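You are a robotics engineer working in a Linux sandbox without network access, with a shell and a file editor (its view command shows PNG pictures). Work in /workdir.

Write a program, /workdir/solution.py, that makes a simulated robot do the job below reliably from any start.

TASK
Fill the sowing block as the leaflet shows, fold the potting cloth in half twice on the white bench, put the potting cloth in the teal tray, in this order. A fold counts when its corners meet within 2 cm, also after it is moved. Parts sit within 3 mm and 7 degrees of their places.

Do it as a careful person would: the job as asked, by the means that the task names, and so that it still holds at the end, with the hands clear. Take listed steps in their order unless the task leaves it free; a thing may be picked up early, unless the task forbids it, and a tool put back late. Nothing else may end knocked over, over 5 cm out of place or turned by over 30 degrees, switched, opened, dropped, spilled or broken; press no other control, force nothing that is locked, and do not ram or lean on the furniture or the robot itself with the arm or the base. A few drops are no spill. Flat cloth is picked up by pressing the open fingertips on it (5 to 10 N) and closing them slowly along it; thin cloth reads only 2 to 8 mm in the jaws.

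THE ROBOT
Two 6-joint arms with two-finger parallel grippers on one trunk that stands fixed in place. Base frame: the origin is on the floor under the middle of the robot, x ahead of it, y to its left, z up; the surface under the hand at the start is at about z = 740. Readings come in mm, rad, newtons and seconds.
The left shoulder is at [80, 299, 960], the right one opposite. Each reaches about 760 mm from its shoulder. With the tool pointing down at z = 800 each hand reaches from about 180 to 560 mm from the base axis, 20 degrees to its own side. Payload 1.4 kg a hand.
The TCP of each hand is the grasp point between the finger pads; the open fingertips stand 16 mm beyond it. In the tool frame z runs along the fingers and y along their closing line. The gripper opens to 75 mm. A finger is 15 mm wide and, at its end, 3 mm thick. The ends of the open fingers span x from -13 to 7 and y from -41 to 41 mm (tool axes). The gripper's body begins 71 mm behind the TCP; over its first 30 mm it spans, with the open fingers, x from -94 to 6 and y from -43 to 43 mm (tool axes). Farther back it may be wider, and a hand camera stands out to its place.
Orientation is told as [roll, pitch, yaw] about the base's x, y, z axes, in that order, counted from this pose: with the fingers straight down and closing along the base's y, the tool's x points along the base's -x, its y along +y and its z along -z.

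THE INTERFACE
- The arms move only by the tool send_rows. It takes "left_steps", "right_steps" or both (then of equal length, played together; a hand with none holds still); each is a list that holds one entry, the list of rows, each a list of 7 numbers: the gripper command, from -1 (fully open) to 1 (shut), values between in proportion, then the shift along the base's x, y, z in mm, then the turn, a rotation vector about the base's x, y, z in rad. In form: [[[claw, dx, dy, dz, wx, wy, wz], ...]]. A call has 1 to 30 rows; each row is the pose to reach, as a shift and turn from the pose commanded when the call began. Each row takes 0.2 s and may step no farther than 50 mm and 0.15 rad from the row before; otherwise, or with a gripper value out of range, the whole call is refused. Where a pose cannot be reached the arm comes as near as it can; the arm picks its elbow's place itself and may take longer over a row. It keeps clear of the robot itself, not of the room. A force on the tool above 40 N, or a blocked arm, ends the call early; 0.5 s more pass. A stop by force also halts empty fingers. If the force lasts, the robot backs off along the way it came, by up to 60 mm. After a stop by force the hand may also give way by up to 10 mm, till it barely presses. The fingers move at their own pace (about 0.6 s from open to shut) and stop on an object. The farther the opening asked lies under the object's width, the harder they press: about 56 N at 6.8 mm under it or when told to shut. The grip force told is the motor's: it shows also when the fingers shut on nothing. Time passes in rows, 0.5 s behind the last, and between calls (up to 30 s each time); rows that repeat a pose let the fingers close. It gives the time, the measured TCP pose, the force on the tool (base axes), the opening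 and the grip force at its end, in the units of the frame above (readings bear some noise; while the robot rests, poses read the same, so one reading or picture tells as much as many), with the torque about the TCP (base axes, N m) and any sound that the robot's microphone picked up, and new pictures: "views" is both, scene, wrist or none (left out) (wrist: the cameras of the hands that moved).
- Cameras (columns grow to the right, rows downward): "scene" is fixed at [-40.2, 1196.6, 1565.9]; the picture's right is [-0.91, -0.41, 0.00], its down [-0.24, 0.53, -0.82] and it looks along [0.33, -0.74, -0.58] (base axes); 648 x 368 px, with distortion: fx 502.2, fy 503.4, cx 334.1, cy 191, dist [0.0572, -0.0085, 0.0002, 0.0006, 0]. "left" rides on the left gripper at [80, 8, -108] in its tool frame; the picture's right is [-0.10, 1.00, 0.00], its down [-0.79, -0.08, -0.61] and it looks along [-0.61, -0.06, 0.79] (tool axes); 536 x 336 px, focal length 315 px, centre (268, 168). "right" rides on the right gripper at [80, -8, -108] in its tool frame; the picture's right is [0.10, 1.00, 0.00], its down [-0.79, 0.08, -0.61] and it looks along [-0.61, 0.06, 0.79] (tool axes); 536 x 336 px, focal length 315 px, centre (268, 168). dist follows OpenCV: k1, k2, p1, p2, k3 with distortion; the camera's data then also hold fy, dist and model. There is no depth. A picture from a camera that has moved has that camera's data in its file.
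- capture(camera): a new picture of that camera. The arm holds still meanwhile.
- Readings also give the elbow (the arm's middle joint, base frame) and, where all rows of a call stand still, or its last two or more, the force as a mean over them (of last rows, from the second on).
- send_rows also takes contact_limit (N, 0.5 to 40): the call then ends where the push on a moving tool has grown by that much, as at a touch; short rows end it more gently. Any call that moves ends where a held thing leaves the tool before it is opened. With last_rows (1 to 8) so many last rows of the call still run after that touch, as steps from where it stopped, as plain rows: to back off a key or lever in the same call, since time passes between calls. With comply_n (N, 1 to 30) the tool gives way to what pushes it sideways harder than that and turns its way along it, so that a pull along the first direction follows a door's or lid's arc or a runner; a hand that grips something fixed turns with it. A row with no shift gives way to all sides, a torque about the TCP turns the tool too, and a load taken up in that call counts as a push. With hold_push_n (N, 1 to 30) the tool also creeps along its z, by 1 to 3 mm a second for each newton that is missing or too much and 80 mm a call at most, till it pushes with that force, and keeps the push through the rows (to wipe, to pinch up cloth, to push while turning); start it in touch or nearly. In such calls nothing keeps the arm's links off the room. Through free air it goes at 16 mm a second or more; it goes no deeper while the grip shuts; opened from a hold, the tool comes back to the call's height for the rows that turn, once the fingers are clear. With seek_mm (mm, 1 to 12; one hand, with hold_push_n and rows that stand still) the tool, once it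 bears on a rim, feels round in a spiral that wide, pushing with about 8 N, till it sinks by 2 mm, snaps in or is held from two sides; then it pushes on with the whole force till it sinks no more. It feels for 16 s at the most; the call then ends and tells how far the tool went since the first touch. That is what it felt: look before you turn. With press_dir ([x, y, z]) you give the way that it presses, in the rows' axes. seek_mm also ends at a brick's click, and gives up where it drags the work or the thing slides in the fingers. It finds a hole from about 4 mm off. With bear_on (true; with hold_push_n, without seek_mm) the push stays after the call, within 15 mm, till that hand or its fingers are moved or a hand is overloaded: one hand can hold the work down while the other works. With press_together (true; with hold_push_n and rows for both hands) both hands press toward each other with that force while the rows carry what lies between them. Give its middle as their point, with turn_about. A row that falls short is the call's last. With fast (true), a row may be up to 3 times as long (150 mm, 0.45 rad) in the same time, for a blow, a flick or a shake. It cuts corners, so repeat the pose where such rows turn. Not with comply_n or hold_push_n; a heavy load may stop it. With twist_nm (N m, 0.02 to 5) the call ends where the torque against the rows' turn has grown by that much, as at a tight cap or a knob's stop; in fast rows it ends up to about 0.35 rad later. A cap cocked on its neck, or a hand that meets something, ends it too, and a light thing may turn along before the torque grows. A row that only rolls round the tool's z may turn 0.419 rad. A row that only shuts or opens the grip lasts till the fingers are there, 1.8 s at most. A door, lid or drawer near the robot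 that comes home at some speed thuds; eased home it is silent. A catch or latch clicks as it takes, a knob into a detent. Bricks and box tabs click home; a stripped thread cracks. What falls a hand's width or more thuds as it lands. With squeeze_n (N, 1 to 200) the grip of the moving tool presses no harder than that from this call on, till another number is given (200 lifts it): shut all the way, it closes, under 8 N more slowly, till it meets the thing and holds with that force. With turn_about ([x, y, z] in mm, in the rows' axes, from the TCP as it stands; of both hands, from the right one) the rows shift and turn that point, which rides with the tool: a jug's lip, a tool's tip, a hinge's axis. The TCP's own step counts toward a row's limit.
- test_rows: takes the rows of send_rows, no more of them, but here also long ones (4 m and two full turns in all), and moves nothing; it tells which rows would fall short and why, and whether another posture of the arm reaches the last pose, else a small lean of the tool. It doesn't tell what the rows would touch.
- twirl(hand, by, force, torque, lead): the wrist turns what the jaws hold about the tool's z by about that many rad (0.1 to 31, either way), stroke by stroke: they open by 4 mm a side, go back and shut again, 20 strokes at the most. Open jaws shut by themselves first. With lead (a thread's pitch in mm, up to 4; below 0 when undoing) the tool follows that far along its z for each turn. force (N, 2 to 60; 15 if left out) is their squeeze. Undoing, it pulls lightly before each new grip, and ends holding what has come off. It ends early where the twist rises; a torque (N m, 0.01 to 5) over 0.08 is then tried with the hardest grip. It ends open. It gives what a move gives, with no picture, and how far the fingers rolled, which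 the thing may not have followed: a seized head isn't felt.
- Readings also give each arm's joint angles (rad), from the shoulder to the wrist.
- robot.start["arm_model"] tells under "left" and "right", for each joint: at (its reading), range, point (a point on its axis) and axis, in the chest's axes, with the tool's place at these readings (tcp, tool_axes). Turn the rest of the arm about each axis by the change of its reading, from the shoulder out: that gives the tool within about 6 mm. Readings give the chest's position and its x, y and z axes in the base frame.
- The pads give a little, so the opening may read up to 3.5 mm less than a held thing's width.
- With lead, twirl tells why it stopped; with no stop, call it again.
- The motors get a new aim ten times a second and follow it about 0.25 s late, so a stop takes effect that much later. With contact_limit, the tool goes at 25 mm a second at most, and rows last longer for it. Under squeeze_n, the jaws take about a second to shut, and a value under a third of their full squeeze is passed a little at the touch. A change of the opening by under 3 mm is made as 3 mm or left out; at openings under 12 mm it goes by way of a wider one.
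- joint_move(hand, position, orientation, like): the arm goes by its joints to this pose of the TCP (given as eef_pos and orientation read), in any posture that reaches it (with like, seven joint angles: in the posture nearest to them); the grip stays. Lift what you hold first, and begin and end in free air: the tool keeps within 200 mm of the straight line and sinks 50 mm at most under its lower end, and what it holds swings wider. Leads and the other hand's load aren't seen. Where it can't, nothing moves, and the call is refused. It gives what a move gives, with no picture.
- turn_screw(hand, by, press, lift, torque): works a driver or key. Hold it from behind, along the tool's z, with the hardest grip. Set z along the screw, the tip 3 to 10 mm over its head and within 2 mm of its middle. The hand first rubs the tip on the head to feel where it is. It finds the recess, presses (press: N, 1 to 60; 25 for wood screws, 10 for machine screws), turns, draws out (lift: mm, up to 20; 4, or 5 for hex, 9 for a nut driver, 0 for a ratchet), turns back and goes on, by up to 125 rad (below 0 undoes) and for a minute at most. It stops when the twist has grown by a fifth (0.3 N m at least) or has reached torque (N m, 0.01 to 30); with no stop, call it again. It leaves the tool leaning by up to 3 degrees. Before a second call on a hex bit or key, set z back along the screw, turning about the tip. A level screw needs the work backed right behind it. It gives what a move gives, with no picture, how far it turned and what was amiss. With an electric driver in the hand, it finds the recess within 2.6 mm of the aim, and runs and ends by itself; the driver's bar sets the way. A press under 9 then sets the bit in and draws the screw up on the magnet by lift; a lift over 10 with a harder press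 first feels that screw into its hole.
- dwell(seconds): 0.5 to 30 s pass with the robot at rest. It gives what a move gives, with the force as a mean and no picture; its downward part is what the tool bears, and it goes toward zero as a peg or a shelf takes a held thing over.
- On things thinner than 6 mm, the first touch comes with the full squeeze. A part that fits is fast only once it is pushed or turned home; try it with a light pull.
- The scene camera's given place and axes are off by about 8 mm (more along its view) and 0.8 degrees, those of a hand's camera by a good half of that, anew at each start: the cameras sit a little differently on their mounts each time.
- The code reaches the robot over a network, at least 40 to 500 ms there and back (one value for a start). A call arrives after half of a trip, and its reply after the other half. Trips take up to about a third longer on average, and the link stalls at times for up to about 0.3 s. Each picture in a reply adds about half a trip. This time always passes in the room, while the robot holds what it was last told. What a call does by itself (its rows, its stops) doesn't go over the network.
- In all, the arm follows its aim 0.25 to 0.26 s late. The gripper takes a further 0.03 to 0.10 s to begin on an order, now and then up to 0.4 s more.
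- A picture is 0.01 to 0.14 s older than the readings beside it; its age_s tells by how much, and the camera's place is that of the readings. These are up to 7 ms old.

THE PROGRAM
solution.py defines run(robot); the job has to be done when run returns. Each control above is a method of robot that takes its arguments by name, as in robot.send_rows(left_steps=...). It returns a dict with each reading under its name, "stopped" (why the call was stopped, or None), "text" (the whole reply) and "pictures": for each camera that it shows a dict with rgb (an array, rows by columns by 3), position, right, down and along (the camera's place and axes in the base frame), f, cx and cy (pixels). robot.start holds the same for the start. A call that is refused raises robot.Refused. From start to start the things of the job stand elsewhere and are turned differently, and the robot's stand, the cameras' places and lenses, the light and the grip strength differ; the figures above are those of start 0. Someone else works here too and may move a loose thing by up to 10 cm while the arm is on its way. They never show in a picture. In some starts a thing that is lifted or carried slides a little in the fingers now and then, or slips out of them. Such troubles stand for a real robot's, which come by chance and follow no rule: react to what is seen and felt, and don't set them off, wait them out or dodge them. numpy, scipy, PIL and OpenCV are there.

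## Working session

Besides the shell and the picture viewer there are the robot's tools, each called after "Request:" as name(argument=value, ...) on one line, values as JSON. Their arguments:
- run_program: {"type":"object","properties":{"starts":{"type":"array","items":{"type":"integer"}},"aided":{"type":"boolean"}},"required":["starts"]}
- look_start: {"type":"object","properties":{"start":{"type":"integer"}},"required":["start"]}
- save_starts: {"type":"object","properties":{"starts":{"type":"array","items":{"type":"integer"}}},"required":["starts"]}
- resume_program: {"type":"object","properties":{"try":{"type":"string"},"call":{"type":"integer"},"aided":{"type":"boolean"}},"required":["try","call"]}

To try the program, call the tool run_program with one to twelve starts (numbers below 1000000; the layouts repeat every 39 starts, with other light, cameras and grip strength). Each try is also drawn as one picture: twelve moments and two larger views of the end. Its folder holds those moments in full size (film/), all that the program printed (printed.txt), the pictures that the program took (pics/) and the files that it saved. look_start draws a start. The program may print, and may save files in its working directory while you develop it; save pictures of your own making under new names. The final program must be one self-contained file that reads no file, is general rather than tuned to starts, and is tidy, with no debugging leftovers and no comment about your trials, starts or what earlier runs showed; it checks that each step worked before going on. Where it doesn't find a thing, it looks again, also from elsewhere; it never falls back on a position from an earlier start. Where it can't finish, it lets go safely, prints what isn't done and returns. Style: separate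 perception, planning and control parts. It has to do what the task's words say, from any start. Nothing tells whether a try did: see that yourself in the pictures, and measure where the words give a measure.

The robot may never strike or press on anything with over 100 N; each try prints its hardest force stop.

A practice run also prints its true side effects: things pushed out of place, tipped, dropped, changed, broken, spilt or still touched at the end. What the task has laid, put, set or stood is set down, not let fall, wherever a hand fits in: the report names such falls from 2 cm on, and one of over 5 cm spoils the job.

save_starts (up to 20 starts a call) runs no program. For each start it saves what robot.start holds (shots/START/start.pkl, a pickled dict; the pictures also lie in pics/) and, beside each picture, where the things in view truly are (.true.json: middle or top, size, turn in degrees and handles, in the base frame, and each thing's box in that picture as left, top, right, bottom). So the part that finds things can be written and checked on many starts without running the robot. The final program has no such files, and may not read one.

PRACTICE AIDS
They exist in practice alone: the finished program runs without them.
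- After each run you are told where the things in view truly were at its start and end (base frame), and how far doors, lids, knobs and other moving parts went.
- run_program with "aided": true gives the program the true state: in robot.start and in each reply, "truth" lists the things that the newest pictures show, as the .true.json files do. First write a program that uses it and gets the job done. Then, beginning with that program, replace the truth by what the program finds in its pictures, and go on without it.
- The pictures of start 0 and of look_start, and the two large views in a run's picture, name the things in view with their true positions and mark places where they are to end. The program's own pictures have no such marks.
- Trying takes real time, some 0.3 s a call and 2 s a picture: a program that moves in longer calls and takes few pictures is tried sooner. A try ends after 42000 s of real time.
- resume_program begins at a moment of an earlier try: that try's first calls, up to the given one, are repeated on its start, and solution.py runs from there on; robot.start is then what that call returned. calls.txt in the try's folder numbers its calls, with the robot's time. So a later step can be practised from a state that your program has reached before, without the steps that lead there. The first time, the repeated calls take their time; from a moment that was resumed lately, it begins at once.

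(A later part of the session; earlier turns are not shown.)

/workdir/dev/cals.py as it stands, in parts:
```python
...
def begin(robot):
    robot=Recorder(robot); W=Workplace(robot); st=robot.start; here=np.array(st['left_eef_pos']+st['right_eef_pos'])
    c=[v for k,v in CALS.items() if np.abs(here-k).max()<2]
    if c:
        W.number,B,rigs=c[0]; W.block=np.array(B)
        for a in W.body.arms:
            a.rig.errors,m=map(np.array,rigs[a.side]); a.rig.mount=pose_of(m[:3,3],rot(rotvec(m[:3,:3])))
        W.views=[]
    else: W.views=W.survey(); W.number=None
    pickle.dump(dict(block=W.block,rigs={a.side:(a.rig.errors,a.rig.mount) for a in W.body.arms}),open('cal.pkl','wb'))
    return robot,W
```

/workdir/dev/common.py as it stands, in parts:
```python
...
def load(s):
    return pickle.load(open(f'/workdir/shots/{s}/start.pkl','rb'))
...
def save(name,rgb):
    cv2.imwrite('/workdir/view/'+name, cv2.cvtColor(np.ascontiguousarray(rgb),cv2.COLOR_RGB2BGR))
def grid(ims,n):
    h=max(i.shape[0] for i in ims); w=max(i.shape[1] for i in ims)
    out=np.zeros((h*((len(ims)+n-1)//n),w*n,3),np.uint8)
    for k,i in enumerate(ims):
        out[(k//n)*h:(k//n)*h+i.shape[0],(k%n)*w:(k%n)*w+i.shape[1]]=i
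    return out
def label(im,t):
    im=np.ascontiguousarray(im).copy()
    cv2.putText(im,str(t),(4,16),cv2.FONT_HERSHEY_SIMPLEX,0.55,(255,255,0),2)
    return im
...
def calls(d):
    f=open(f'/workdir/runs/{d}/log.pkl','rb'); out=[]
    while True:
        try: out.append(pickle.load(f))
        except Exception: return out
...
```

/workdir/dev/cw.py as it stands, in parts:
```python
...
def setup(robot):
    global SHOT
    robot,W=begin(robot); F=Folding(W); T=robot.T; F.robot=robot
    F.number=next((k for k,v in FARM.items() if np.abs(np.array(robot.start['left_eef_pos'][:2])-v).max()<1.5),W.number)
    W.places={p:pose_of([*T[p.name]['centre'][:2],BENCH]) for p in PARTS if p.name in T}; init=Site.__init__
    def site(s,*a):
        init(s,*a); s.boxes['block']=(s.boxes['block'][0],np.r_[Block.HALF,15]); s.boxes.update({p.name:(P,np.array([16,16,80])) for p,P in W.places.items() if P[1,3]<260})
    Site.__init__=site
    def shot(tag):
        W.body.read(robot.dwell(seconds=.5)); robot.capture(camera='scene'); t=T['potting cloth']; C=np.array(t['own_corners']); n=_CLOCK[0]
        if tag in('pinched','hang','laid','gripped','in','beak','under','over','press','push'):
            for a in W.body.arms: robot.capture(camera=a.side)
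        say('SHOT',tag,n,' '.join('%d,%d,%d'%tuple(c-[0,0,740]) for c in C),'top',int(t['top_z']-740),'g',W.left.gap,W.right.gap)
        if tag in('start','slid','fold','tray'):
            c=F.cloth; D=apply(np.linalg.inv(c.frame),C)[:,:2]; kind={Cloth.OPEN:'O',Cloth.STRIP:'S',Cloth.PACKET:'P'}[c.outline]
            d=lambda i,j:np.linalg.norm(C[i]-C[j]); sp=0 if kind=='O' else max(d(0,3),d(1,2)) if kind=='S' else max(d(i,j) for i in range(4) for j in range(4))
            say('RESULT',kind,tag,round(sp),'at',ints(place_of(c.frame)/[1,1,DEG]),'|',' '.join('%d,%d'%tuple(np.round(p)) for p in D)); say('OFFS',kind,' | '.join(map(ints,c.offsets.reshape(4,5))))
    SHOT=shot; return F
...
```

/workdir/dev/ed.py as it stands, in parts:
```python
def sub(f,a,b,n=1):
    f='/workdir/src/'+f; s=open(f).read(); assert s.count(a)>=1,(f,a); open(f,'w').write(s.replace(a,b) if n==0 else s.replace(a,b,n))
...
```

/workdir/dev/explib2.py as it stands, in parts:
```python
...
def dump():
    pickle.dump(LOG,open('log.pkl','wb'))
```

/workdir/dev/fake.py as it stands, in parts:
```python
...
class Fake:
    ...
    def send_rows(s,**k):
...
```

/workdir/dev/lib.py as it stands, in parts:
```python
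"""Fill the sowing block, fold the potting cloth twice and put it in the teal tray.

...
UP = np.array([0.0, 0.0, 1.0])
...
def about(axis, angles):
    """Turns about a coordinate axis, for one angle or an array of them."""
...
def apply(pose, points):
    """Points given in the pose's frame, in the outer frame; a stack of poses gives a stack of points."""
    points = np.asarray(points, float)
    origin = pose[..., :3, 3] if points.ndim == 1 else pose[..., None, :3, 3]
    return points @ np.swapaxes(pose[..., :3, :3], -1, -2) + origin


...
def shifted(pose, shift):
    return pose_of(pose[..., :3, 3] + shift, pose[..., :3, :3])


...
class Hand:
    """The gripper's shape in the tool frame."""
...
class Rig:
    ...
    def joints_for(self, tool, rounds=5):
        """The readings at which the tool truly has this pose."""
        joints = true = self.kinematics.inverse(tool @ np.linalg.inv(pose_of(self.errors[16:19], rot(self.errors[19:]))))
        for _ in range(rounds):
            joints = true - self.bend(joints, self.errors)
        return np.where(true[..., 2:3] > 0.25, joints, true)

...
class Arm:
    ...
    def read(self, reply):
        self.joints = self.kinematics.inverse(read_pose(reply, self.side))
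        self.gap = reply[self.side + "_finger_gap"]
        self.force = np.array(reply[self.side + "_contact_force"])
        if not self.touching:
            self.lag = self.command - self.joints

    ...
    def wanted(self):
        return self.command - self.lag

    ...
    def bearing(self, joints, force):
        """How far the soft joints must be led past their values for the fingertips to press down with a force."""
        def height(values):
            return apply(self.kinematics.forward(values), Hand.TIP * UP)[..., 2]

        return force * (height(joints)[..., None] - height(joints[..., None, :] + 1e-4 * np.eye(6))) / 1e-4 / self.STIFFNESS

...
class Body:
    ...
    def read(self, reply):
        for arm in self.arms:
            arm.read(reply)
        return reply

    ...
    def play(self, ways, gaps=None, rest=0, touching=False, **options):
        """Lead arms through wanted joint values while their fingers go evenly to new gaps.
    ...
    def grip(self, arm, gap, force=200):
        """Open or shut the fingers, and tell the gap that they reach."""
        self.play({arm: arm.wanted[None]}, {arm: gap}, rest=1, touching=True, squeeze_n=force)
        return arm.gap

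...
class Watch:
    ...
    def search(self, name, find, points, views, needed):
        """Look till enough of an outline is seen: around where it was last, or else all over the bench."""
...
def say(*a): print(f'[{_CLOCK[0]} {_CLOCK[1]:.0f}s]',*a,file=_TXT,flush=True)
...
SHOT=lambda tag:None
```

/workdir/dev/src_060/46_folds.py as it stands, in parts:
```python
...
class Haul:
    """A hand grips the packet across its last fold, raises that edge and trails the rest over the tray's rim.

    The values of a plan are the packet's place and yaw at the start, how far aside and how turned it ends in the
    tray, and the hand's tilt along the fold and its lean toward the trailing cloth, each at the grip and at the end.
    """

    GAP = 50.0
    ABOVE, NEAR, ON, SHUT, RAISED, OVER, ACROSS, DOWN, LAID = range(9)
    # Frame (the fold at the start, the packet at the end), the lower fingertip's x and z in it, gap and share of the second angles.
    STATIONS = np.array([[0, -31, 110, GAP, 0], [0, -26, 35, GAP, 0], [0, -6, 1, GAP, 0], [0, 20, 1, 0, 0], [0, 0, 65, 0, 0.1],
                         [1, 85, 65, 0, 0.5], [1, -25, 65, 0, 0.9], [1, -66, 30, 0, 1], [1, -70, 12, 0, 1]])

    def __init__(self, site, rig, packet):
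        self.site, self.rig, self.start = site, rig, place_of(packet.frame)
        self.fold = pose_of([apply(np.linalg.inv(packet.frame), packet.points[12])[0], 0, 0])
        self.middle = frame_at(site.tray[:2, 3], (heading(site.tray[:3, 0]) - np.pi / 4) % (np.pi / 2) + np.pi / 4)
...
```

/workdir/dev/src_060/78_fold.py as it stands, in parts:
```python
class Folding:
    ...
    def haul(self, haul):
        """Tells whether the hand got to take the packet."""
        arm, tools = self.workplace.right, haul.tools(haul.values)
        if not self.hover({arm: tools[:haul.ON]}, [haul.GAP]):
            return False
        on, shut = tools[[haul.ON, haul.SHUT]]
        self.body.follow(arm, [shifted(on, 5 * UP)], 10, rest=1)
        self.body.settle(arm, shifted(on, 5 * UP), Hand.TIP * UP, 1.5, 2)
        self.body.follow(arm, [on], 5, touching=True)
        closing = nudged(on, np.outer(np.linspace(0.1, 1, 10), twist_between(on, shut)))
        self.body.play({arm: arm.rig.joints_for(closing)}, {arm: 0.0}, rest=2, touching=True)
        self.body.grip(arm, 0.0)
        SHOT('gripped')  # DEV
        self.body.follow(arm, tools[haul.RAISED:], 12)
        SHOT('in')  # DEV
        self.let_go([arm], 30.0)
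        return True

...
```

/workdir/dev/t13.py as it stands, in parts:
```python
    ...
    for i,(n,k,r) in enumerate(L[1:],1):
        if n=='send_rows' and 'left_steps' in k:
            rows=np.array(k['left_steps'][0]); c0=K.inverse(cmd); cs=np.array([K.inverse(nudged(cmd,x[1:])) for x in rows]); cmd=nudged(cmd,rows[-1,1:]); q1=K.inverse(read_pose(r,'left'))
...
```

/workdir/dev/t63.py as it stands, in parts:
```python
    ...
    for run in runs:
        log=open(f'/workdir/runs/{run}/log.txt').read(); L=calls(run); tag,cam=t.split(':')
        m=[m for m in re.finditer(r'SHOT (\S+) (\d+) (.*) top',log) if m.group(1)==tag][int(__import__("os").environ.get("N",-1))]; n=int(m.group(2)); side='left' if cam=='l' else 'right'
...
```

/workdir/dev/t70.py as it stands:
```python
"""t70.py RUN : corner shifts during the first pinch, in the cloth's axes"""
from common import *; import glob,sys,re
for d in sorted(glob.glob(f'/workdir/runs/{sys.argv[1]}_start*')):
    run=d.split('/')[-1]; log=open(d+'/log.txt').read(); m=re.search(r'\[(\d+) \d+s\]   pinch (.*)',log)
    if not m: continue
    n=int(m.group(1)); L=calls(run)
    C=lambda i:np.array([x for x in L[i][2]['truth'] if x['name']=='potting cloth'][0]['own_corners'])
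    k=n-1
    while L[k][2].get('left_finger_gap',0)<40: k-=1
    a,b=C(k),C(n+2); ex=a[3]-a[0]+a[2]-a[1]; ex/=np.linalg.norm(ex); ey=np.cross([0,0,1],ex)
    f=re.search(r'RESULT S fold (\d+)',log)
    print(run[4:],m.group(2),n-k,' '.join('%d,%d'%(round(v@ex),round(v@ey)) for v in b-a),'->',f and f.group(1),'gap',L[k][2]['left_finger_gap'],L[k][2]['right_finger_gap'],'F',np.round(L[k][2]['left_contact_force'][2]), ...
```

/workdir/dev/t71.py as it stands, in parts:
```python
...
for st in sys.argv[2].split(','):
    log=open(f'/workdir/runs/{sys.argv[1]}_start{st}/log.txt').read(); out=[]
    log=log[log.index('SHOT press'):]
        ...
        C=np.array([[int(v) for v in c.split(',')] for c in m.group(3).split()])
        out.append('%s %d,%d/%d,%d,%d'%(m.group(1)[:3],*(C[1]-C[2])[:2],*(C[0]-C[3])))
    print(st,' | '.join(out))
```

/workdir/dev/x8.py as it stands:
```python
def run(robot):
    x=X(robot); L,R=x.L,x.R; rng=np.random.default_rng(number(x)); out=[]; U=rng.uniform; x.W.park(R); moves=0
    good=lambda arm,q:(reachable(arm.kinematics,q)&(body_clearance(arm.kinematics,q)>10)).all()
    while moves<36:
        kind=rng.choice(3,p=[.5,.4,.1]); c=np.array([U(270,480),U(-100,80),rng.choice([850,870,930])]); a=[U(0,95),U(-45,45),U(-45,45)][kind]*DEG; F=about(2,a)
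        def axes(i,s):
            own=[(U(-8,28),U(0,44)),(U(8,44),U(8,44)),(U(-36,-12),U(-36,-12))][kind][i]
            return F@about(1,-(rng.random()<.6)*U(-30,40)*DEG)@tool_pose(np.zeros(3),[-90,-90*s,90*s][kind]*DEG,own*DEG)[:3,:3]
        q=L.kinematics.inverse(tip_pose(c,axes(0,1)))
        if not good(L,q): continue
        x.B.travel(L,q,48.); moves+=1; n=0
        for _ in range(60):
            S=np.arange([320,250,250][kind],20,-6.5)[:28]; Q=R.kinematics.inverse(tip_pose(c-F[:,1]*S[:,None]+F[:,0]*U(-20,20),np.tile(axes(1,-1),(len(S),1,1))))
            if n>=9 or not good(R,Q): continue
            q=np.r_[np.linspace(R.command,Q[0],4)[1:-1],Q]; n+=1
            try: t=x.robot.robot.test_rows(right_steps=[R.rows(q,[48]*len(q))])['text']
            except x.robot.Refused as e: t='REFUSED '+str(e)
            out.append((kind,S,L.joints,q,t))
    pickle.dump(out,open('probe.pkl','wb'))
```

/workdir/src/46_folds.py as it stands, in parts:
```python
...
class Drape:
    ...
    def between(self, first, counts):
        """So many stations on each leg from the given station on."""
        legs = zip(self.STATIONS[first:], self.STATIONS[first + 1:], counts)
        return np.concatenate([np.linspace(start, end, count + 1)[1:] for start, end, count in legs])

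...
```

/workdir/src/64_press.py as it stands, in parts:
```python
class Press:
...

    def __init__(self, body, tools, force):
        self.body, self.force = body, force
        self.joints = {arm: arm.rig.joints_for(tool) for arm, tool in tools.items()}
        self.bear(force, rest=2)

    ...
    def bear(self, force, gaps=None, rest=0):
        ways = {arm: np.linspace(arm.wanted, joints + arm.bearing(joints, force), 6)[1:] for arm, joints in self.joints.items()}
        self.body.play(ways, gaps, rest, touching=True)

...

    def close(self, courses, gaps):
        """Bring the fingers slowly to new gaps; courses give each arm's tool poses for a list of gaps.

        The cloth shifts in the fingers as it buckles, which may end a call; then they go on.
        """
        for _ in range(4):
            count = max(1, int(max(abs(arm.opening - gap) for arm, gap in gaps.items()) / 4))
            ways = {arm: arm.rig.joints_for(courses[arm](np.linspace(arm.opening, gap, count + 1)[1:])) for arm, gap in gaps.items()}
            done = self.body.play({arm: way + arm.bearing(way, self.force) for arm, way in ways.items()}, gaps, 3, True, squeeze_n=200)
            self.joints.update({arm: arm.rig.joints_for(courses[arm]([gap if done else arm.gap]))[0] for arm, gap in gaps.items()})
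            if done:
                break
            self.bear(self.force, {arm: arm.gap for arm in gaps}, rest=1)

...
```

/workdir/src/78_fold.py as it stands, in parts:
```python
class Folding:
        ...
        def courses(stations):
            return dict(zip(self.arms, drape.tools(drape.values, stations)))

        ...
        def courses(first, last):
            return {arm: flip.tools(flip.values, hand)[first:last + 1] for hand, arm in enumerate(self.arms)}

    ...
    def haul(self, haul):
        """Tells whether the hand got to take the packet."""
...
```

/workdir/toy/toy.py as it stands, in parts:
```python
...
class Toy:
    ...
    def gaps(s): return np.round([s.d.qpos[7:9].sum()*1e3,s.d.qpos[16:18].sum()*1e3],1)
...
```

View /workdir/view/a.png

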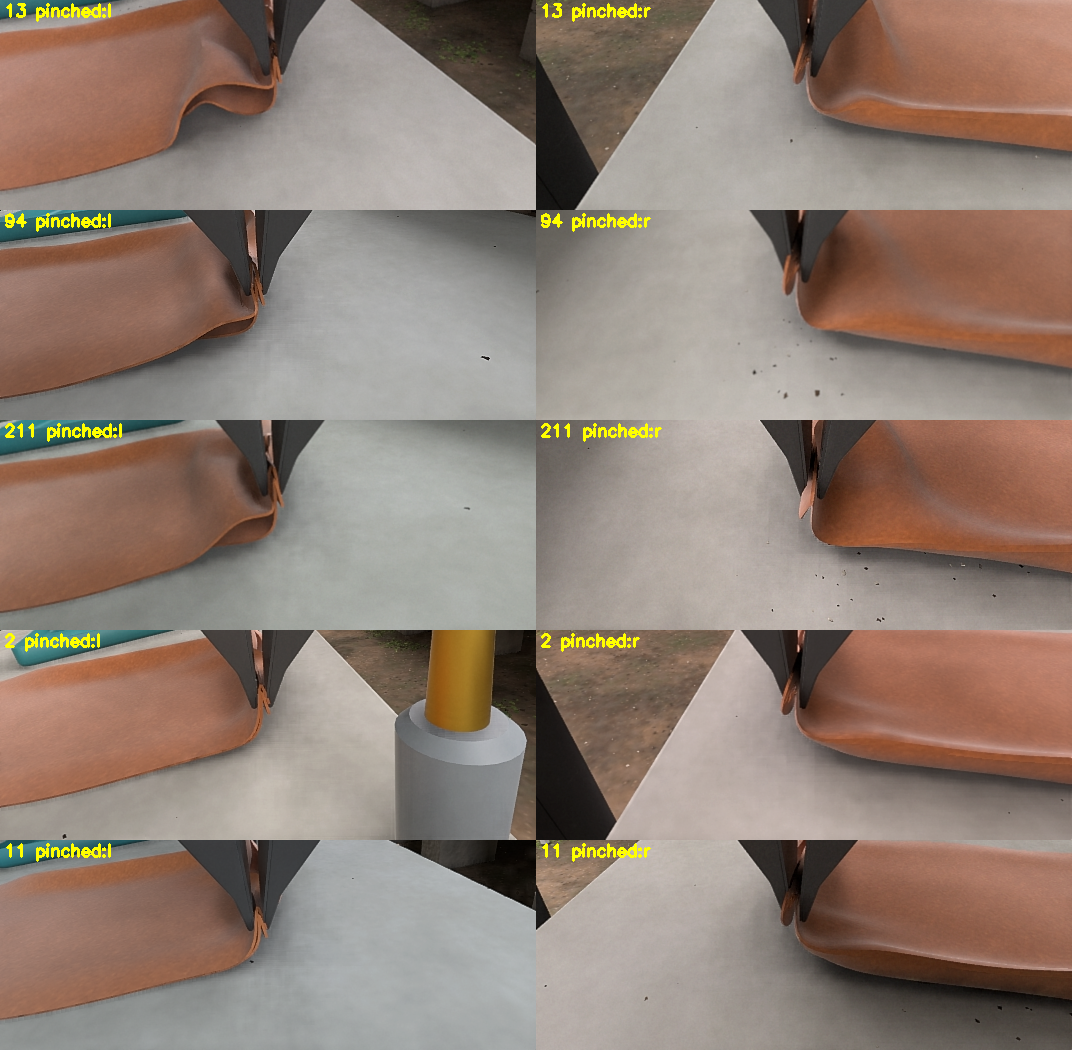

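```bash
cd /workdir/dev; cat > t72.py <<'E'
"""t72.py RUN starts : corner moves per call between the press and pinched shots"""
from common import *; import re,sys
for st in sys.argv[2].split(','):
    run=f'{sys.argv[1]}_start{st}'; log=open(f'/workdir/runs/{run}/log.txt').read(); L=calls(run)
    a=int(re.search(r'SHOT press (\d+)',log).group(1)); b=int(re.search(r'SHOT pinched (\d+)',log).group(1))
    C=lambda i:np.array([x for x in L[i][2]['truth'] if x['name']=='potting cloth'][0]['own_corners'])
    print(st,re.findall(r'flip ([\d.]+ \[.*)',log)[-1].replace(',','')); r0=L[a-1][2]
    for i in range(a+3,b-1):
        r=L[i][2]; print('  ',len(L[i][1].get('left_steps',L[i][1].get('right_steps'))[0]),r['left_finger_gap'],r['right_finger_gap'],' '.join('%d,%d,%d'%tuple(np.round(v)) for v in C(i)-C(a)),'L',np.round(np.array(r['left_eef_pos'])-r0['left_eef_pos']),'R',np.round(np.array(r['right_eef_pos'])-r0['right_eef_pos']),np.round(r['left_contact_force']),(r['stopped'] or '')[:40])
E
python3 t72.py 061 13,94,211,2,11,12,55; python3 t72.py 060 172
```

```text
13 0.4 [342 30 -3 -76 -1 0 27 -2 -2 28 0 -19 28 0 0 20 -1 -11 17 1 -27 19]
   15 4.2 3.4 33,-7,1 -10,6,0 -26,22,-1 27,-8,3 L [14. -2.  1.] R [16. -1.  0.] [-2. -1. 16.] 
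   5 3.6 3.3 45,-10,4 -10,6,0 -26,22,-1 39,-11,5 L [28. -6.  8.] R [25.  2.  4.] [-1. -0. -0.] 
   2 3.6 3.3 41,-6,17 -10,6,0 -26,22,-1 35,-8,19 L [23. -3. 21.] R [22.  9. 18.] [ 1. -1.  0.] 
94 0.3 [329 -61 -8 -100 0 0 32 1 -11 29 9 -22 35 0 0 15 -1 -4 17 0 -31 15]
   15 3.8 3.5 33,-13,1 -10,-5,0 -23,10,-2 27,-11,5 L [16. -5.  0.] R [11. -0. -1.] [-3.  1. 17.] 
   5 3.8 3.2 41,-15,2 -5,-6,0 -18,10,-2 35,-13,6 L [ 24. -10.   5.] R [27. -1.  4.] [ 0. -0.  1.] 
   2 3.8 3.2 37,-11,14 -3,-6,0 -16,10,-2 31,-9,18 L [20. -7. 17.] R [24.  5. 20.] [ 0.  0. -0.] 
211 0.3 [339 -35 -14 -117 0 0 31 1 -7 30 7 -21 33 0 0 16 0 -4 17 2 -30 16]
   15 5.9 4.2 31,-11,2 -9,2,0 -13,8,0 26,-11,2 L [15. -6.  0.] R [15. -5. -1.] [-4.  1. 18.] 
   5 4.1 4.2 43,-18,6 -4,0,0 -14,19,-2 37,-18,6 L [ 26. -14.   7.] R [28. -4.  3.] [-2.  1.  0.] 
   2 4.1 4.2 39,-13,18 -4,0,0 -14,19,-2 34,-13,18 L [ 22. -10.  19.] R [24.  2. 20.] [ 1. -1. -0.] 
2 0.4 [321 47 0 -66 0 0 31 0 0 30 2 -28 31 -1 0 20 -2 -13 18 -2 -27 20]
   15 4.4 3.4 32,-5,1 -5,-4,0 -5,-6,0 27,-2,3 L [16. -0.  0.] R [16. -1. -1.] [-3.  0. 16.] 
   5 4.2 3.1 49,-10,6 5,-5,0 5,-7,0 43,-6,8 L [33. -6.  9.] R [30.  1.  5.] [-1.  0.  2.] 
   2 4.2 3.1 42,-6,17 5,-5,0 5,-7,0 36,-3,19 L [24. -4. 21.] R [23.  7. 19.] [ 1. -0. -1.] 
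11 0.8 [351 -13 -4 -102 0 0 30 3 -15 29 4 -20 28 -1 0 22 -3 -3 19 0 -29 22]
   15 4.7 3.9 31,-7,1 -8,-1,0 -8,-2,0 26,-5,1 L [15.  0.  0.] R [15. -3. -2.] [-3.  1. 17.] 
   5 4.2 3.6 47,-12,2 -2,-3,0 -2,-4,0 41,-10,3 L [31. -7.  7.] R [30.  0.  5.] [ 3. -4. -2.] 
   2 4.2 3.6 38,-8,14 -1,-3,0 -1,-4,0 32,-6,14 L [24. -3. 17.] R [23.  6. 20.] [-0. -1. -1.] 
12 0.7 [355 30 -7 -95 1 0 29 0 -7 31 2 -20 30 0 0 20 1 -2 17 1 -28 20]
   15 5.9 3.8 33,-6,1 -4,1,0 -4,0,0 28,-6,4 L [18. -2.  0.] R [17. -2.  1.] [-3.  1. 16.] 
   5 4.5 3.6 46,-13,8 -2,0,0 -2,0,0 40,-13,10 L [ 30. -10.  10.] R [25.  1.  2.] [ 1. -1. -1.] 
   2 4.5 3.6 39,-7,19 -3,2,0 -7,7,-1 34,-7,22 L [23. -4. 22.] R [20.  7. 17.] [-1. -0. -0.] 
55 0.4 [346 -33 -15 -122 0 0 31 -1 -4 30 8 -21 33 0 0 16 -1 -7 18 1 -30 16]
   15 3.2 5.0 33,-16,1 -8,6,0 -24,36,-2 21,-25,34 L [16. -6.  0.] R [16. -6. -1.] [-3.  0. 16.] 
   5 3.0 2.0 42,-21,3 -7,6,0 -24,36,-2 29,-29,37 L [ 26. -12.   6.] R [26. -6.  3.] [-1. -1.  0.] 
   2 3.0 2.0 38,-16,16 -7,6,0 -23,36,-2 25,-25,49 L [20. -8. 18.] R [24.  1. 19.] [-0.  0. -0.] 
172 0.3 [329 -66 -7 -109 0 0 31 1 -15 29 8 -22 34 0 0 16 -1 -7 17 1 -30 16]
   15 6.8 8.7 31,-9,3 -7,0,0 -20,16,-2 27,-7,5 L [17. -4.  0.] R [15. -3. -1.] [-3.  1. 17.] 
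   9 23.6 23.9 24,-6,0 -7,0,0 -20,16,-2 15,-7,4 L [12. -4. -0.] R [ 7. -2.  0.] [-2.  0. 14.] 
   9 6.1 11.4 36,-9,2 -8,0,0 -20,16,-2 31,-11,6 L [20. -5. -0.] R [12. -4. -1.] [-3.  1. 15.] 
   9 6.1 23.9 36,-9,2 -8,0,0 -20,16,-2 31,-11,6 L [20. -5. -0.] R [ 7. -1.  0.] [-3.  2. 16.] 
   9 6.1 3.4 36,-9,2 -8,0,0 -21,16,-2 31,-11,6 L [20. -5. -0.] R [13. -3. -1.] [-3.  0. 15.] 
   5 4.2 3.4 45,-13,5 -8,0,0 -20,16,-2 39,-14,10 L [ 29. -10.   7.] R [29. -2.  4.] [-0. -0. -0.] 
   2 4.2 3.4 38,-9,17 -8,0,0 -20,16,-2 32,-10,21 L [22. -7. 19.] R [22.  5. 20.] [-0. -1. -1.] 
```

```bash
cd /workdir/dev; python3 t70.py 061; grep -E "SHOT|RESULT|pinch|STOP|drape|slide" ../runs/061_start23/log.txt | head -12 | cut -c1-170; python3 - <<'E'
from common import *
import re
for run in ('061_start23','060_start94','061_start2'):
    log=open(f'/workdir/runs/{run}/log.txt').read(); n=int(re.search(r'\[(\d+) \d+s\]   pinch (.*)',log).group(1)); L=calls(run); print(run)
    for i in range(n-3,n+6):
        r=L[i][2]; T=[x for x in r.get('truth',[]) if x['name']=='potting cloth']
        print(i,len(L[i][1].get('left_steps',[[]])[0]),r.get('left_finger_gap'),r.get('right_finger_gap'),np.round(r['left_eef_pos']),np.round(r['right_eef_pos']),' '.join('%d,%d,%d'%tuple(np.array(c)-[0,0,740]) for c in T[0]['own_corners']),T[0]['top_z']-740)
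E
```

```text
start11 [2.3, 2.3] 1 18,1 15,1 -26,0 -29,0 -> 7 gap 46.8 47.8 F 12.0 12.0
start12 [2.3, 2.3] 1 17,2 16,1 -23,1 -28,1 -> 7 gap 47.1 48.0 F 13.0 12.0
start13 [2.3, 2.3] 1 19,3 16,1 -26,0 -27,2 -> 7 gap 48.0 48.0 F 12.0 12.0
start133 [2.5, 2.5] 1 14,-1 18,-2 -23,2 -30,2 -> 7 gap 48.0 48.0 F 15.0 12.0
start16 [1.9, 2.2] 1 16,0 18,-1 -27,-2 -29,-1 -> 11 gap 47.8 47.8 F 14.0 12.0
start172 [2.3, 2.3] 1 16,0 17,0 -23,0 -26,-1 -> 7 gap 46.4 48.3 F 15.0 10.0
start2 [2.1, 2.1] 1 17,1 15,2 -24,2 -30,1 -> 7 gap 46.8 48.1 F 12.0 12.0
start211 [2.4, 2.2] 1 15,0 18,-1 -23,1 -31,1 -> 7 gap 47.9 48.0 F 13.0 13.0
start23 [2.5, 2.5] 1 48,15 16,18 -22,1 -31,3 -> 24 gap 47.9 48.2 F 14.0 13.0
start250 [2.3, 2.3] 1 17,1 15,1 -25,0 -29,1 -> 7 gap 47.8 48.1 F 14.0 12.0
start55 [8.5, 2.0] 1 53,13 14,17 -26,-7 -14,-8 -> 8 gap 46.8 47.8 F 13.0 12.0
start94 [2.2, 2.2] 1 16,1 17,0 -26,0 -29,1 -> 7 gap 46.4 48.3 F 13.0 14.0
[0 0s] RESULT {}
[40 68s] SHOT start 40 385,53,2 412,-269,1 754,-246,1 727,76,1 top 3 g 74.9 0.0
[40 68s] RESULT O start 0 at 570 -96 4 | -172,163 -171,-160 172,-164 170,159
[40 68s] drape 7.9 [315, -83, 1, 30, 7, 28, 8, 13, 13, 7, 4, 20, 20]
[40 68s] slide 1 0.0 [466. -40.   0.] [ 466.  -86.   -0. -130.    5.  -15.    0.    0.]
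[61 106s] SHOT slid 61 304,78,2 299,-246,1 642,-256,1 647,66,1 top 3 g 74.9 0.0
[61 106s] RESULT O slid 0 at 473 -90 -1 | -171,166 -172,-158 171,-164 172,158
[61 106s] drape 0.1 [309, -79, -1, 14, 12, 14, 12, 4, 0, 13, 2, 20, 20]
[73 140s]   pinch [2.5, 2.5]
[92 181s] SHOT fold 92 444,97,1 458,-226,1 459,-242,1 460,79,3 top 17 g 25.6 0.0
[92 181s] RESULT S fold 24 at 378 -81 0 | 66,178 80,-145 81,-161 82,160
[92 181s] slide 1 0.7 [496. -54.  90.] [500. -52.  88. -11. -96. -47.   5.  30.]
061_start23
70 5 47.9 48.2 [472.  34. 768.] [ 464. -224.  767.] 304,78,2 299,-246,1 642,-256,1 647,66,1 3.0
71 2 47.9 48.2 [474.  33. 761.] [ 464. -225.  758.] 305,78,2 301,-247,1 642,-256,1 647,66,1 2.0
72 7 47.9 48.2 [472.  33. 758.] [ 464. -225.  757.] 304,78,2 301,-247,1 642,-256,1 647,66,1 2.0
73 15 2.5 2.5 [472.  34. 758.] [ 467. -224.  756.] 352,92,2 319,-230,1 622,-251,1 616,71,1 18.0
74 5 2.5 2.5 [474.  32. 762.] [ 468. -225.  759.] 352,92,2 319,-230,1 622,-252,1 615,71,1 19.0
75 4 2.5 2.2 [473.  32. 774.] [ 466. -225.  771.] 352,92,2 318,-230,1 620,-254,1 616,70,1 31.0
76 30 2.5 2.5 [514.  41. 951.] [ 510. -218.  948.] 510,96,60 509,-227,35 518,-244,37 541,72,45 208.0
77 3 2.5 2.5 [520.  42. 951.] [ 517. -217.  948.] 516,96,58 517,-227,36 521,-244,38 546,72,43 207.0
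78 25 2.5 2.5 [305.  43. 769.] [ 299. -212.  768.] 443,97,1 458,-226,1 459,-242,1 458,79,2 27.0
060_start94
49 0 49.6 48.3 [355.  39. 770.] [ 390. -214.  772.] 187,54,2 221,-268,1 562,-238,1 528,84,1 3.0
50 3 46.7 48.3 [354.  39. 760.] [ 390. -214.  763.] 188,55,2 221,-268,1 562,-237,1 526,85,1 2.0
51 7 46.7 48.3 [354.  41. 759.] [ 388. -214.  760.] 188,55,2 221,-268,1 562,-237,1 526,85,1 2.0
52 15 2.6 2.2 [353.  40. 759.] [ 388. -213.  760.] 234,74,2 236,-250,1 539,-238,1 498,84,1 17.0
53 5 2.2 2.2 [356.  37. 761.] [ 391. -214.  763.] 234,74,2 235,-250,1 539,-238,1 499,83,1 17.0
54 4 2.2 2.2 [356.  37. 772.] [ 391. -214.  776.] 234,74,2 236,-250,1 539,-238,1 496,83,1 30.0
55 30 2.2 2.2 [492.  59. 948.] [ 513. -198.  954.] 493,104,61 508,-218,37 513,-235,37 526,86,55 206.0
56 3 2.2 2.2 [512.  61. 947.] [ 538. -200.  955.] 514,107,62 521,-215,36 526,-232,36 548,87,55 206.0
57 25 2.2 2.2 [300.  54. 767.] [ 307. -191.  778.] 427,107,1 464,-214,1 467,-232,1 447,90,1 25.0
061_start2
49 5 47.1 48.1 [525. 146. 770.] [ 540. -105.  768.] 355,180,2 369,-144,1 712,-135,1 698,189,1 2.0
50 2 47.1 48.1 [526. 146. 761.] [ 539. -105.  761.] 355,179,2 370,-144,1 712,-135,1 698,189,1 2.0
51 7 46.8 48.1 [524. 147. 758.] [ 537. -105.  758.] 355,180,2 370,-144,1 712,-135,1 698,189,1 2.0
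52 15 2.1 2.1 [523. 147. 757.] [ 538. -105.  758.] 372,180,2 387,-143,1 688,-134,1 668,189,1 17.0
53 5 2.1 2.1 [525. 147. 762.] [ 541. -105.  762.] 372,180,2 388,-143,1 688,-134,1 668,189,1 18.0
54 4 2.1 2.1 [525. 146. 773.] [ 538. -105.  772.] 372,181,2 385,-142,1 688,-134,1 668,189,1 27.0
55 30 2.1 2.1 [530.  75. 954.] [ 535. -178.  949.] 521,119,35 533,-204,36 536,-209,37 552,108,42 205.0
56 3 2.1 2.1 [530.  64. 953.] [ 535. -190.  951.] 523,106,34 535,-217,38 541,-222,39 552,96,41 207.0
57 25 2.1 2.1 [305.  58. 772.] [ 315. -184.  771.] 472,106,1 469,-218,1 471,-222,3 467,101,3 25.0
```

```bash
cd /workdir/dev; cat > mkreplay.py <<'E'
"""mkreplay.py run index cuts : solution.py that repeats call number index (log index) cut after the given rows, then goes on row by row"""
from common import *; import sys
L=calls(sys.argv[1]); n,k,r=L[int(sys.argv[2])]; cuts=[int(c) for c in sys.argv[3].split(',')]
open('/workdir/solution.py','w').write(f'''
import numpy as np,pickle
from scipy.spatial.transform import Rotation as R
K={k!r}; CUTS={cuts!r}
def run(robot):
    out=[]; a=0
    for b in CUTS:
        k=dict(K); k['views']='wrist'
        for s in ('left_steps','right_steps'):
            if s in K:
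                rows=np.array(K[s][0]); o=rows[a-1] if a else np.zeros(7); p=rows[a:b].copy(); p[:,1:4]-=o[1:4]; p[:,4:]=(R.from_rotvec(p[:,4:])*R.from_rotvec(o[4:]).inv()).as_rotvec(); k[s]=[p.tolist()]
        out.append((b,robot.send_rows(**k))); a=b
    pickle.dump((robot.start,out),open('rep.pkl','wb'))
''')
E
cat > t73.py <<'E'
"""t73.py rundir cam"""
from common import *; import sys,pickle
s,out=pickle.load(open(f'/workdir/runs/{sys.argv[1]}/rep.pkl','rb')); C=lambda r:np.array([x for x in r['truth'] if x['name']=='potting cloth'][0]['own_corners']); ims=[]
for b,r in out:
    print(b,r['left_finger_gap'],r['left_gripper_force'],r['right_finger_gap'],r['right_gripper_force'],' '.join('%d,%d,%d'%tuple(np.round(v)) for v in C(r)-C(s)),'L',np.round(np.array(r['left_eef_pos'])-s['left_eef_pos']),'R',np.round(np.array(r['right_eef_pos'])-s['right_eef_pos']),(r['stopped'] or '')[:30])
    im=r['pictures'][sys.argv[2]]['rgb'][::-1,::-1][126:,90:450].astype(float); ims.append(label((im*170/np.percentile(im,80)).clip(0,255).astype(np.uint8).copy(),str(b)))
save('a.png',grid(ims,min(3,len(ims))))
E
sed -n 68,78p ../runs/061_start23/calls.txt | cut -c1-150; python3 mkreplay.py 061_start23 73 2,4,5,6,7,8,9,10,11,12,15
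```

```text
68 126.7 s dwell
69 126.9 s capture
70 128.6 s send_rows
71 129.7 s send_rows
72 131.7 s send_rows
73 140.4 s send_rows
74 142.0 s send_rows
75 143.5 s send_rows
76 150.1 s send_rows
77 151.4 s send_rows
78 157.0 s send_rows
```

Request:
resume_program(try="061_start23", call=72, aided=true)

```text
start 23: the program ran to its end; ended at 147 s after 11 calls; force stops 0; side effects: potting cloth is still touched; picture: runs/062_start23/film.png
truly, at the start (base frame, mm): sowing block middle [634.0, 317.0, 754.0], turned -136.0 degrees; red seed tube middle [496.0, 102.0, 769.0], turned 103.0 degrees; yellow seed tube middle [463.0, 477.0, 769.0], turned 175.0 degrees; blue seed tube middle [445.0, 114.0, 769.0], turned -31.0 degrees; green seed tube middle [361.0, 245.0, 769.0], turned -168.0 degrees; purple seed tube middle [336.0, 317.0, 769.0], turned -143.0 degrees; soil tamper middle [465.0, 384.0, 775.0], turned 179.0 degrees; dust blower middle [400.0, 183.0, 782.0], turned -84.0 degrees; leaf brush middle [358.0, 111.0, 781.0], turned 102.0 degrees; dropper bottle middle [421.0, 236.0, 780.0], turned -96.0 degrees; seedling dibber middle [405.0, 337.0, 784.0], turned 12.0 degrees; potting cloth middle [574.0, -100.0, 741.0], its own corners [[385.0, 53.0, 742.0], [412.0, -269.0, 741.0], [754.0, -246.0, 741.0], [727.0, 76.0, 741.0]], 100% lying open; white bench top [648.0, -50.0, 740.0], turned -90.0 degrees; teal tray top [640.0, -447.0, 744.0], turned -96.0 degrees
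truly, at the end (base frame, mm): sowing block middle [634.0, 317.0, 754.0], turned -136.0 degrees; red seed tube middle [496.0, 102.0, 769.0], turned 103.0 degrees; yellow seed tube middle [463.0, 477.0, 769.0], turned 175.0 degrees; blue seed tube middle [445.0, 114.0, 769.0], turned -31.0 degrees; green seed tube middle [361.0, 245.0, 769.0], turned -168.0 degrees; purple seed tube middle [336.0, 317.0, 769.0], turned -143.0 degrees; soil tamper middle [465.0, 384.0, 775.0], turned 179.0 degrees; dust blower middle [400.0, 183.0, 782.0], turned -84.0 degrees; leaf brush middle [358.0, 111.0, 781.0], turned 102.0 degrees; dropper bottle middle [421.0, 236.0, 780.0], turned -96.0 degrees; seedling dibber middle [405.0, 337.0, 784.0], turned 12.0 degrees; potting cloth middle [479.0, -88.0, 742.0], its own corners [[351.0, 91.0, 742.0], [319.0, -231.0, 741.0], [622.0, -252.0, 741.0], [617.0, 71.0, 741.0]], 88% lying open; white bench top [648.0, -50.0, 740.0], turned -90.0 degrees; teal tray middle [640.0, -447.0, 752.0], turned -96.0 degrees
```

```bash
cd /workdir/dev; python3 t73.py 062_start23 left
```

```text
2 39.6 1.7 39.6 1.8 4,-2,0 6,-1,0 -1,1,0 -5,2,0 L [-0.  1. -0.] R [1. 0. 0.] 
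4 31.0 1.8 31.3 2.2 7,-2,0 10,-1,0 -5,1,0 -11,3,0 L [-1.  1. -0.] R [1. 0. 0.] 
5 27.4 1.3 26.6 1.7 9,-2,0 12,-1,0 -8,1,0 -13,3,0 L [-2.  1. -0.] R [1. 0. 0.] 
6 23.8 1.6 23.0 2.2 11,-2,0 14,-1,0 -10,1,0 -15,3,0 L [-1.  1. -0.] R [1. 0. 0.] 
7 19.1 1.6 19.4 1.7 13,-2,0 16,-1,0 -11,3,0 -20,4,0 L [-2.  1. -0.] R [1. 0. 0.] 
8 15.5 1.7 14.8 1.5 15,-2,0 19,-2,0 -13,3,0 -23,5,0 L [-1.  1. -0.] R [1. 0. 0.] 
9 11.2 3.3 11.9 0.0 20,2,0 14,3,0 -18,2,0 -24,4,0 L [-1.  1. -0.] R [3. 1. 0.] 
10 6.8 0.1 7.9 0.7 49,14,0 13,18,0 -16,6,0 -30,6,0 L [ 0.  1. -0.] R [3. 1. 0.] 
11 3.2 1.1 4.0 0.1 47,13,0 18,16,0 -20,4,0 -29,5,0 L [ 0.  1. -0.] R [3. 0. 0.] 
12 2.2 50.9 2.2 51.2 47,13,0 18,16,0 -20,4,0 -30,5,0 L [ 0.  1. -0.] R [2. 1. 0.] 
15 2.2 51.2 2.2 50.3 47,13,0 18,16,0 -20,4,0 -30,5,0 L [ 0.  1. -0.] R [2. 1. 0.] 
```

View /workdir/view/a.png

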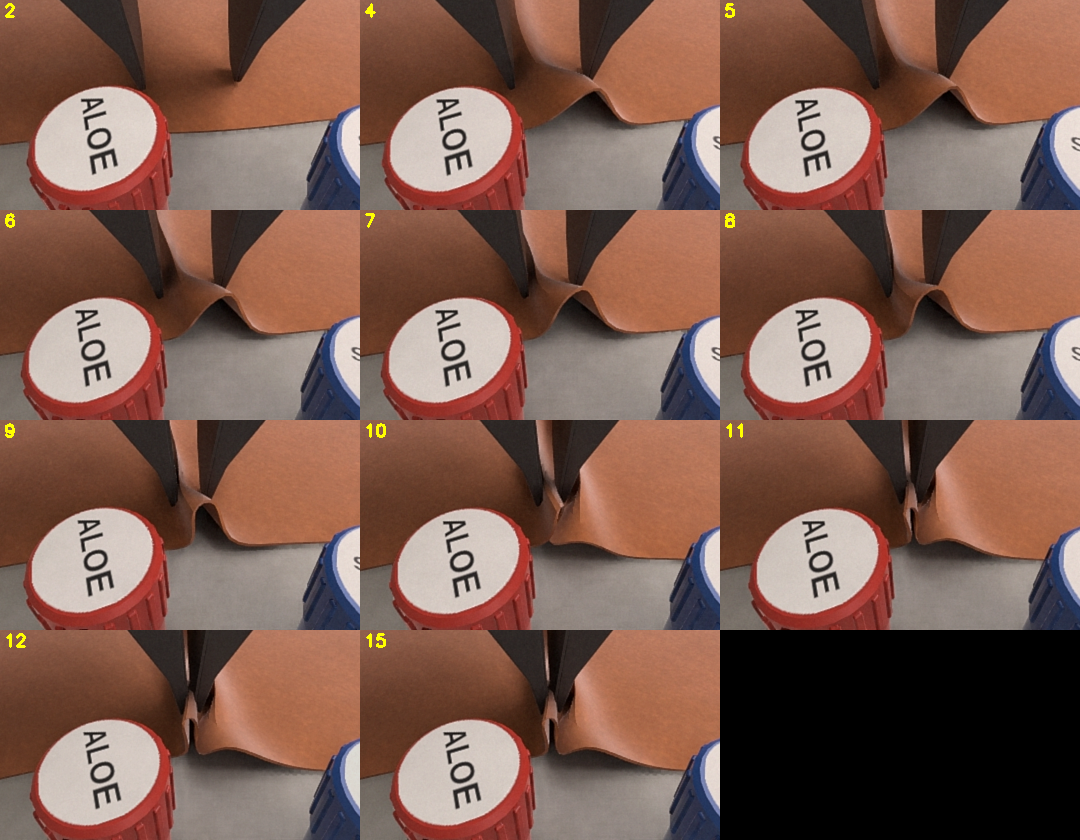

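```bash
cd /workdir/dev; cp src_060/46_folds.py src_060/78_fold.py ../src/; python3 - <<'E'
from ed import *
sub('64_press.py','''    def __init__(self, body, tools, force):''','''    NARROW, SQUEEZE = 18.0, 7.0

    def __init__(self, body, tools, force):''')
between('64_press.py','    def close(self, courses, gaps):',None,'''    def gather(self, courses):
        """Close the fingers slowly till a ridge stands between them; courses give each arm's tool poses for a list of gaps.

        The cloth shifts in the fingers as it buckles, which may end a call; then they go on.
        """
        for _ in range(4):
            count = max(1, int((max(arm.opening for arm in courses) - self.NARROW) / 4))
            ways = {arm: arm.rig.joints_for(course(np.linspace(arm.opening, self.NARROW, count + 1)[1:])) for arm, course in courses.items()}
            commands = {arm: way + arm.bearing(way, self.force) for arm, way in ways.items()}
            if self.body.play(commands, dict.fromkeys(courses, self.NARROW), 1, True, squeeze_n=200):
                self.joints = {arm: way[-1] for arm, way in ways.items()}
                return
            self.joints = {arm: arm.rig.joints_for(course([arm.gap]))[0] for arm, course in courses.items()}
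            self.bear(self.force, {arm: arm.gap for arm in courses}, rest=1)

    def pinch(self, courses=None):
        """Gather a ridge, stop pressing and shut the fingers gently.

        Cloth that is still pinned under a fingertip would jump out of the shutting jaws and throw the layers about.
        """
        standing = {arm: lambda gaps, tool=arm.rig.tool(joints): np.tile(tool, (len(gaps), 1, 1)) for arm, joints in self.joints.items()}
        self.gather(courses or standing)
        self.ease()
        SHOT('gathered')  # DEV
        for _ in range(3):
            if self.body.play({arm: arm.wanted[None] for arm in self.joints}, dict.fromkeys(self.joints, 0.0), 3, True, squeeze_n=self.SQUEEZE):
                break
        say('  pinch',[a.gap for a in self.joints])  # DEV

    def ease(self):
        """Stop pressing, and stay over the spot where friction has held the fingertips."""
        for arm, joints in self.joints.items():
            tool = arm.rig.tool(joints)
            self.joints[arm] = arm.rig.joints_for(shifted(tool, (apply(arm.pose, Hand.TIP * UP) - apply(tool, Hand.TIP * UP)) * [1, 1, 0]))
        self.bear(0.0)
''')
sub('78_fold.py','{arm: 0.0}, rest=2, touching=True)\n        self.body.grip(arm, 0.0)','{arm: 0.0}, rest=2, touching=True, squeeze_n=haul.SQUEEZE)\n        self.body.grip(arm, 0.0, haul.SQUEEZE)')
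sub('46_folds.py','    GAP = 50.0\n','    GAP, SQUEEZE = 50.0, 5.0\n')
E
sed -i "s/if tag in('pinched',/if tag in('gathered','pinched',/" cw.py; grep -n "squeeze\|\.grip(" ../src/*.py | cut -c1-160; echo "" > devrun.py; ./build.sh; ./dry.sh 16 | cut -c1-330; ./build.sh cw.py v1.py
```

```text
../src/60_control.py:162:        self.play({arm: arm.wanted[None]}, {arm: gap}, rest=1, touching=True, squeeze_n=force)
../src/64_press.py:44:            if self.body.play(commands, dict.fromkeys(courses, self.NARROW), 1, True, squeeze_n=200):
../src/64_press.py:60:            if self.body.play({arm: arm.wanted[None] for arm in self.joints}, dict.fromkeys(self.joints, 0.0), 3, True, squeeze_n=self.SQU
../src/74_fill.py:71:            gap = body.grip(arm, 0.0, self.SQUEEZE)
../src/74_fill.py:73:                body.grip(arm, way.gap)
../src/74_fill.py:115:            body.grip(arm, way.gap)
../src/78_fold.py:156:        self.body.play({arm: arm.rig.joints_for(closing)}, {arm: 0.0}, rest=2, touching=True, squeeze_n=haul.SQUEEZE)
../src/78_fold.py:157:        self.body.grip(arm, 0.0, haul.SQUEEZE)
16 [ 497. -458. -101.] D0.2(310 -73 1) |s1:0.1 |F0.3(320 -80 -2) |s1:0.4 |haul 0.1 [527 -195 80 2 3 14 19 40 25] |185
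```

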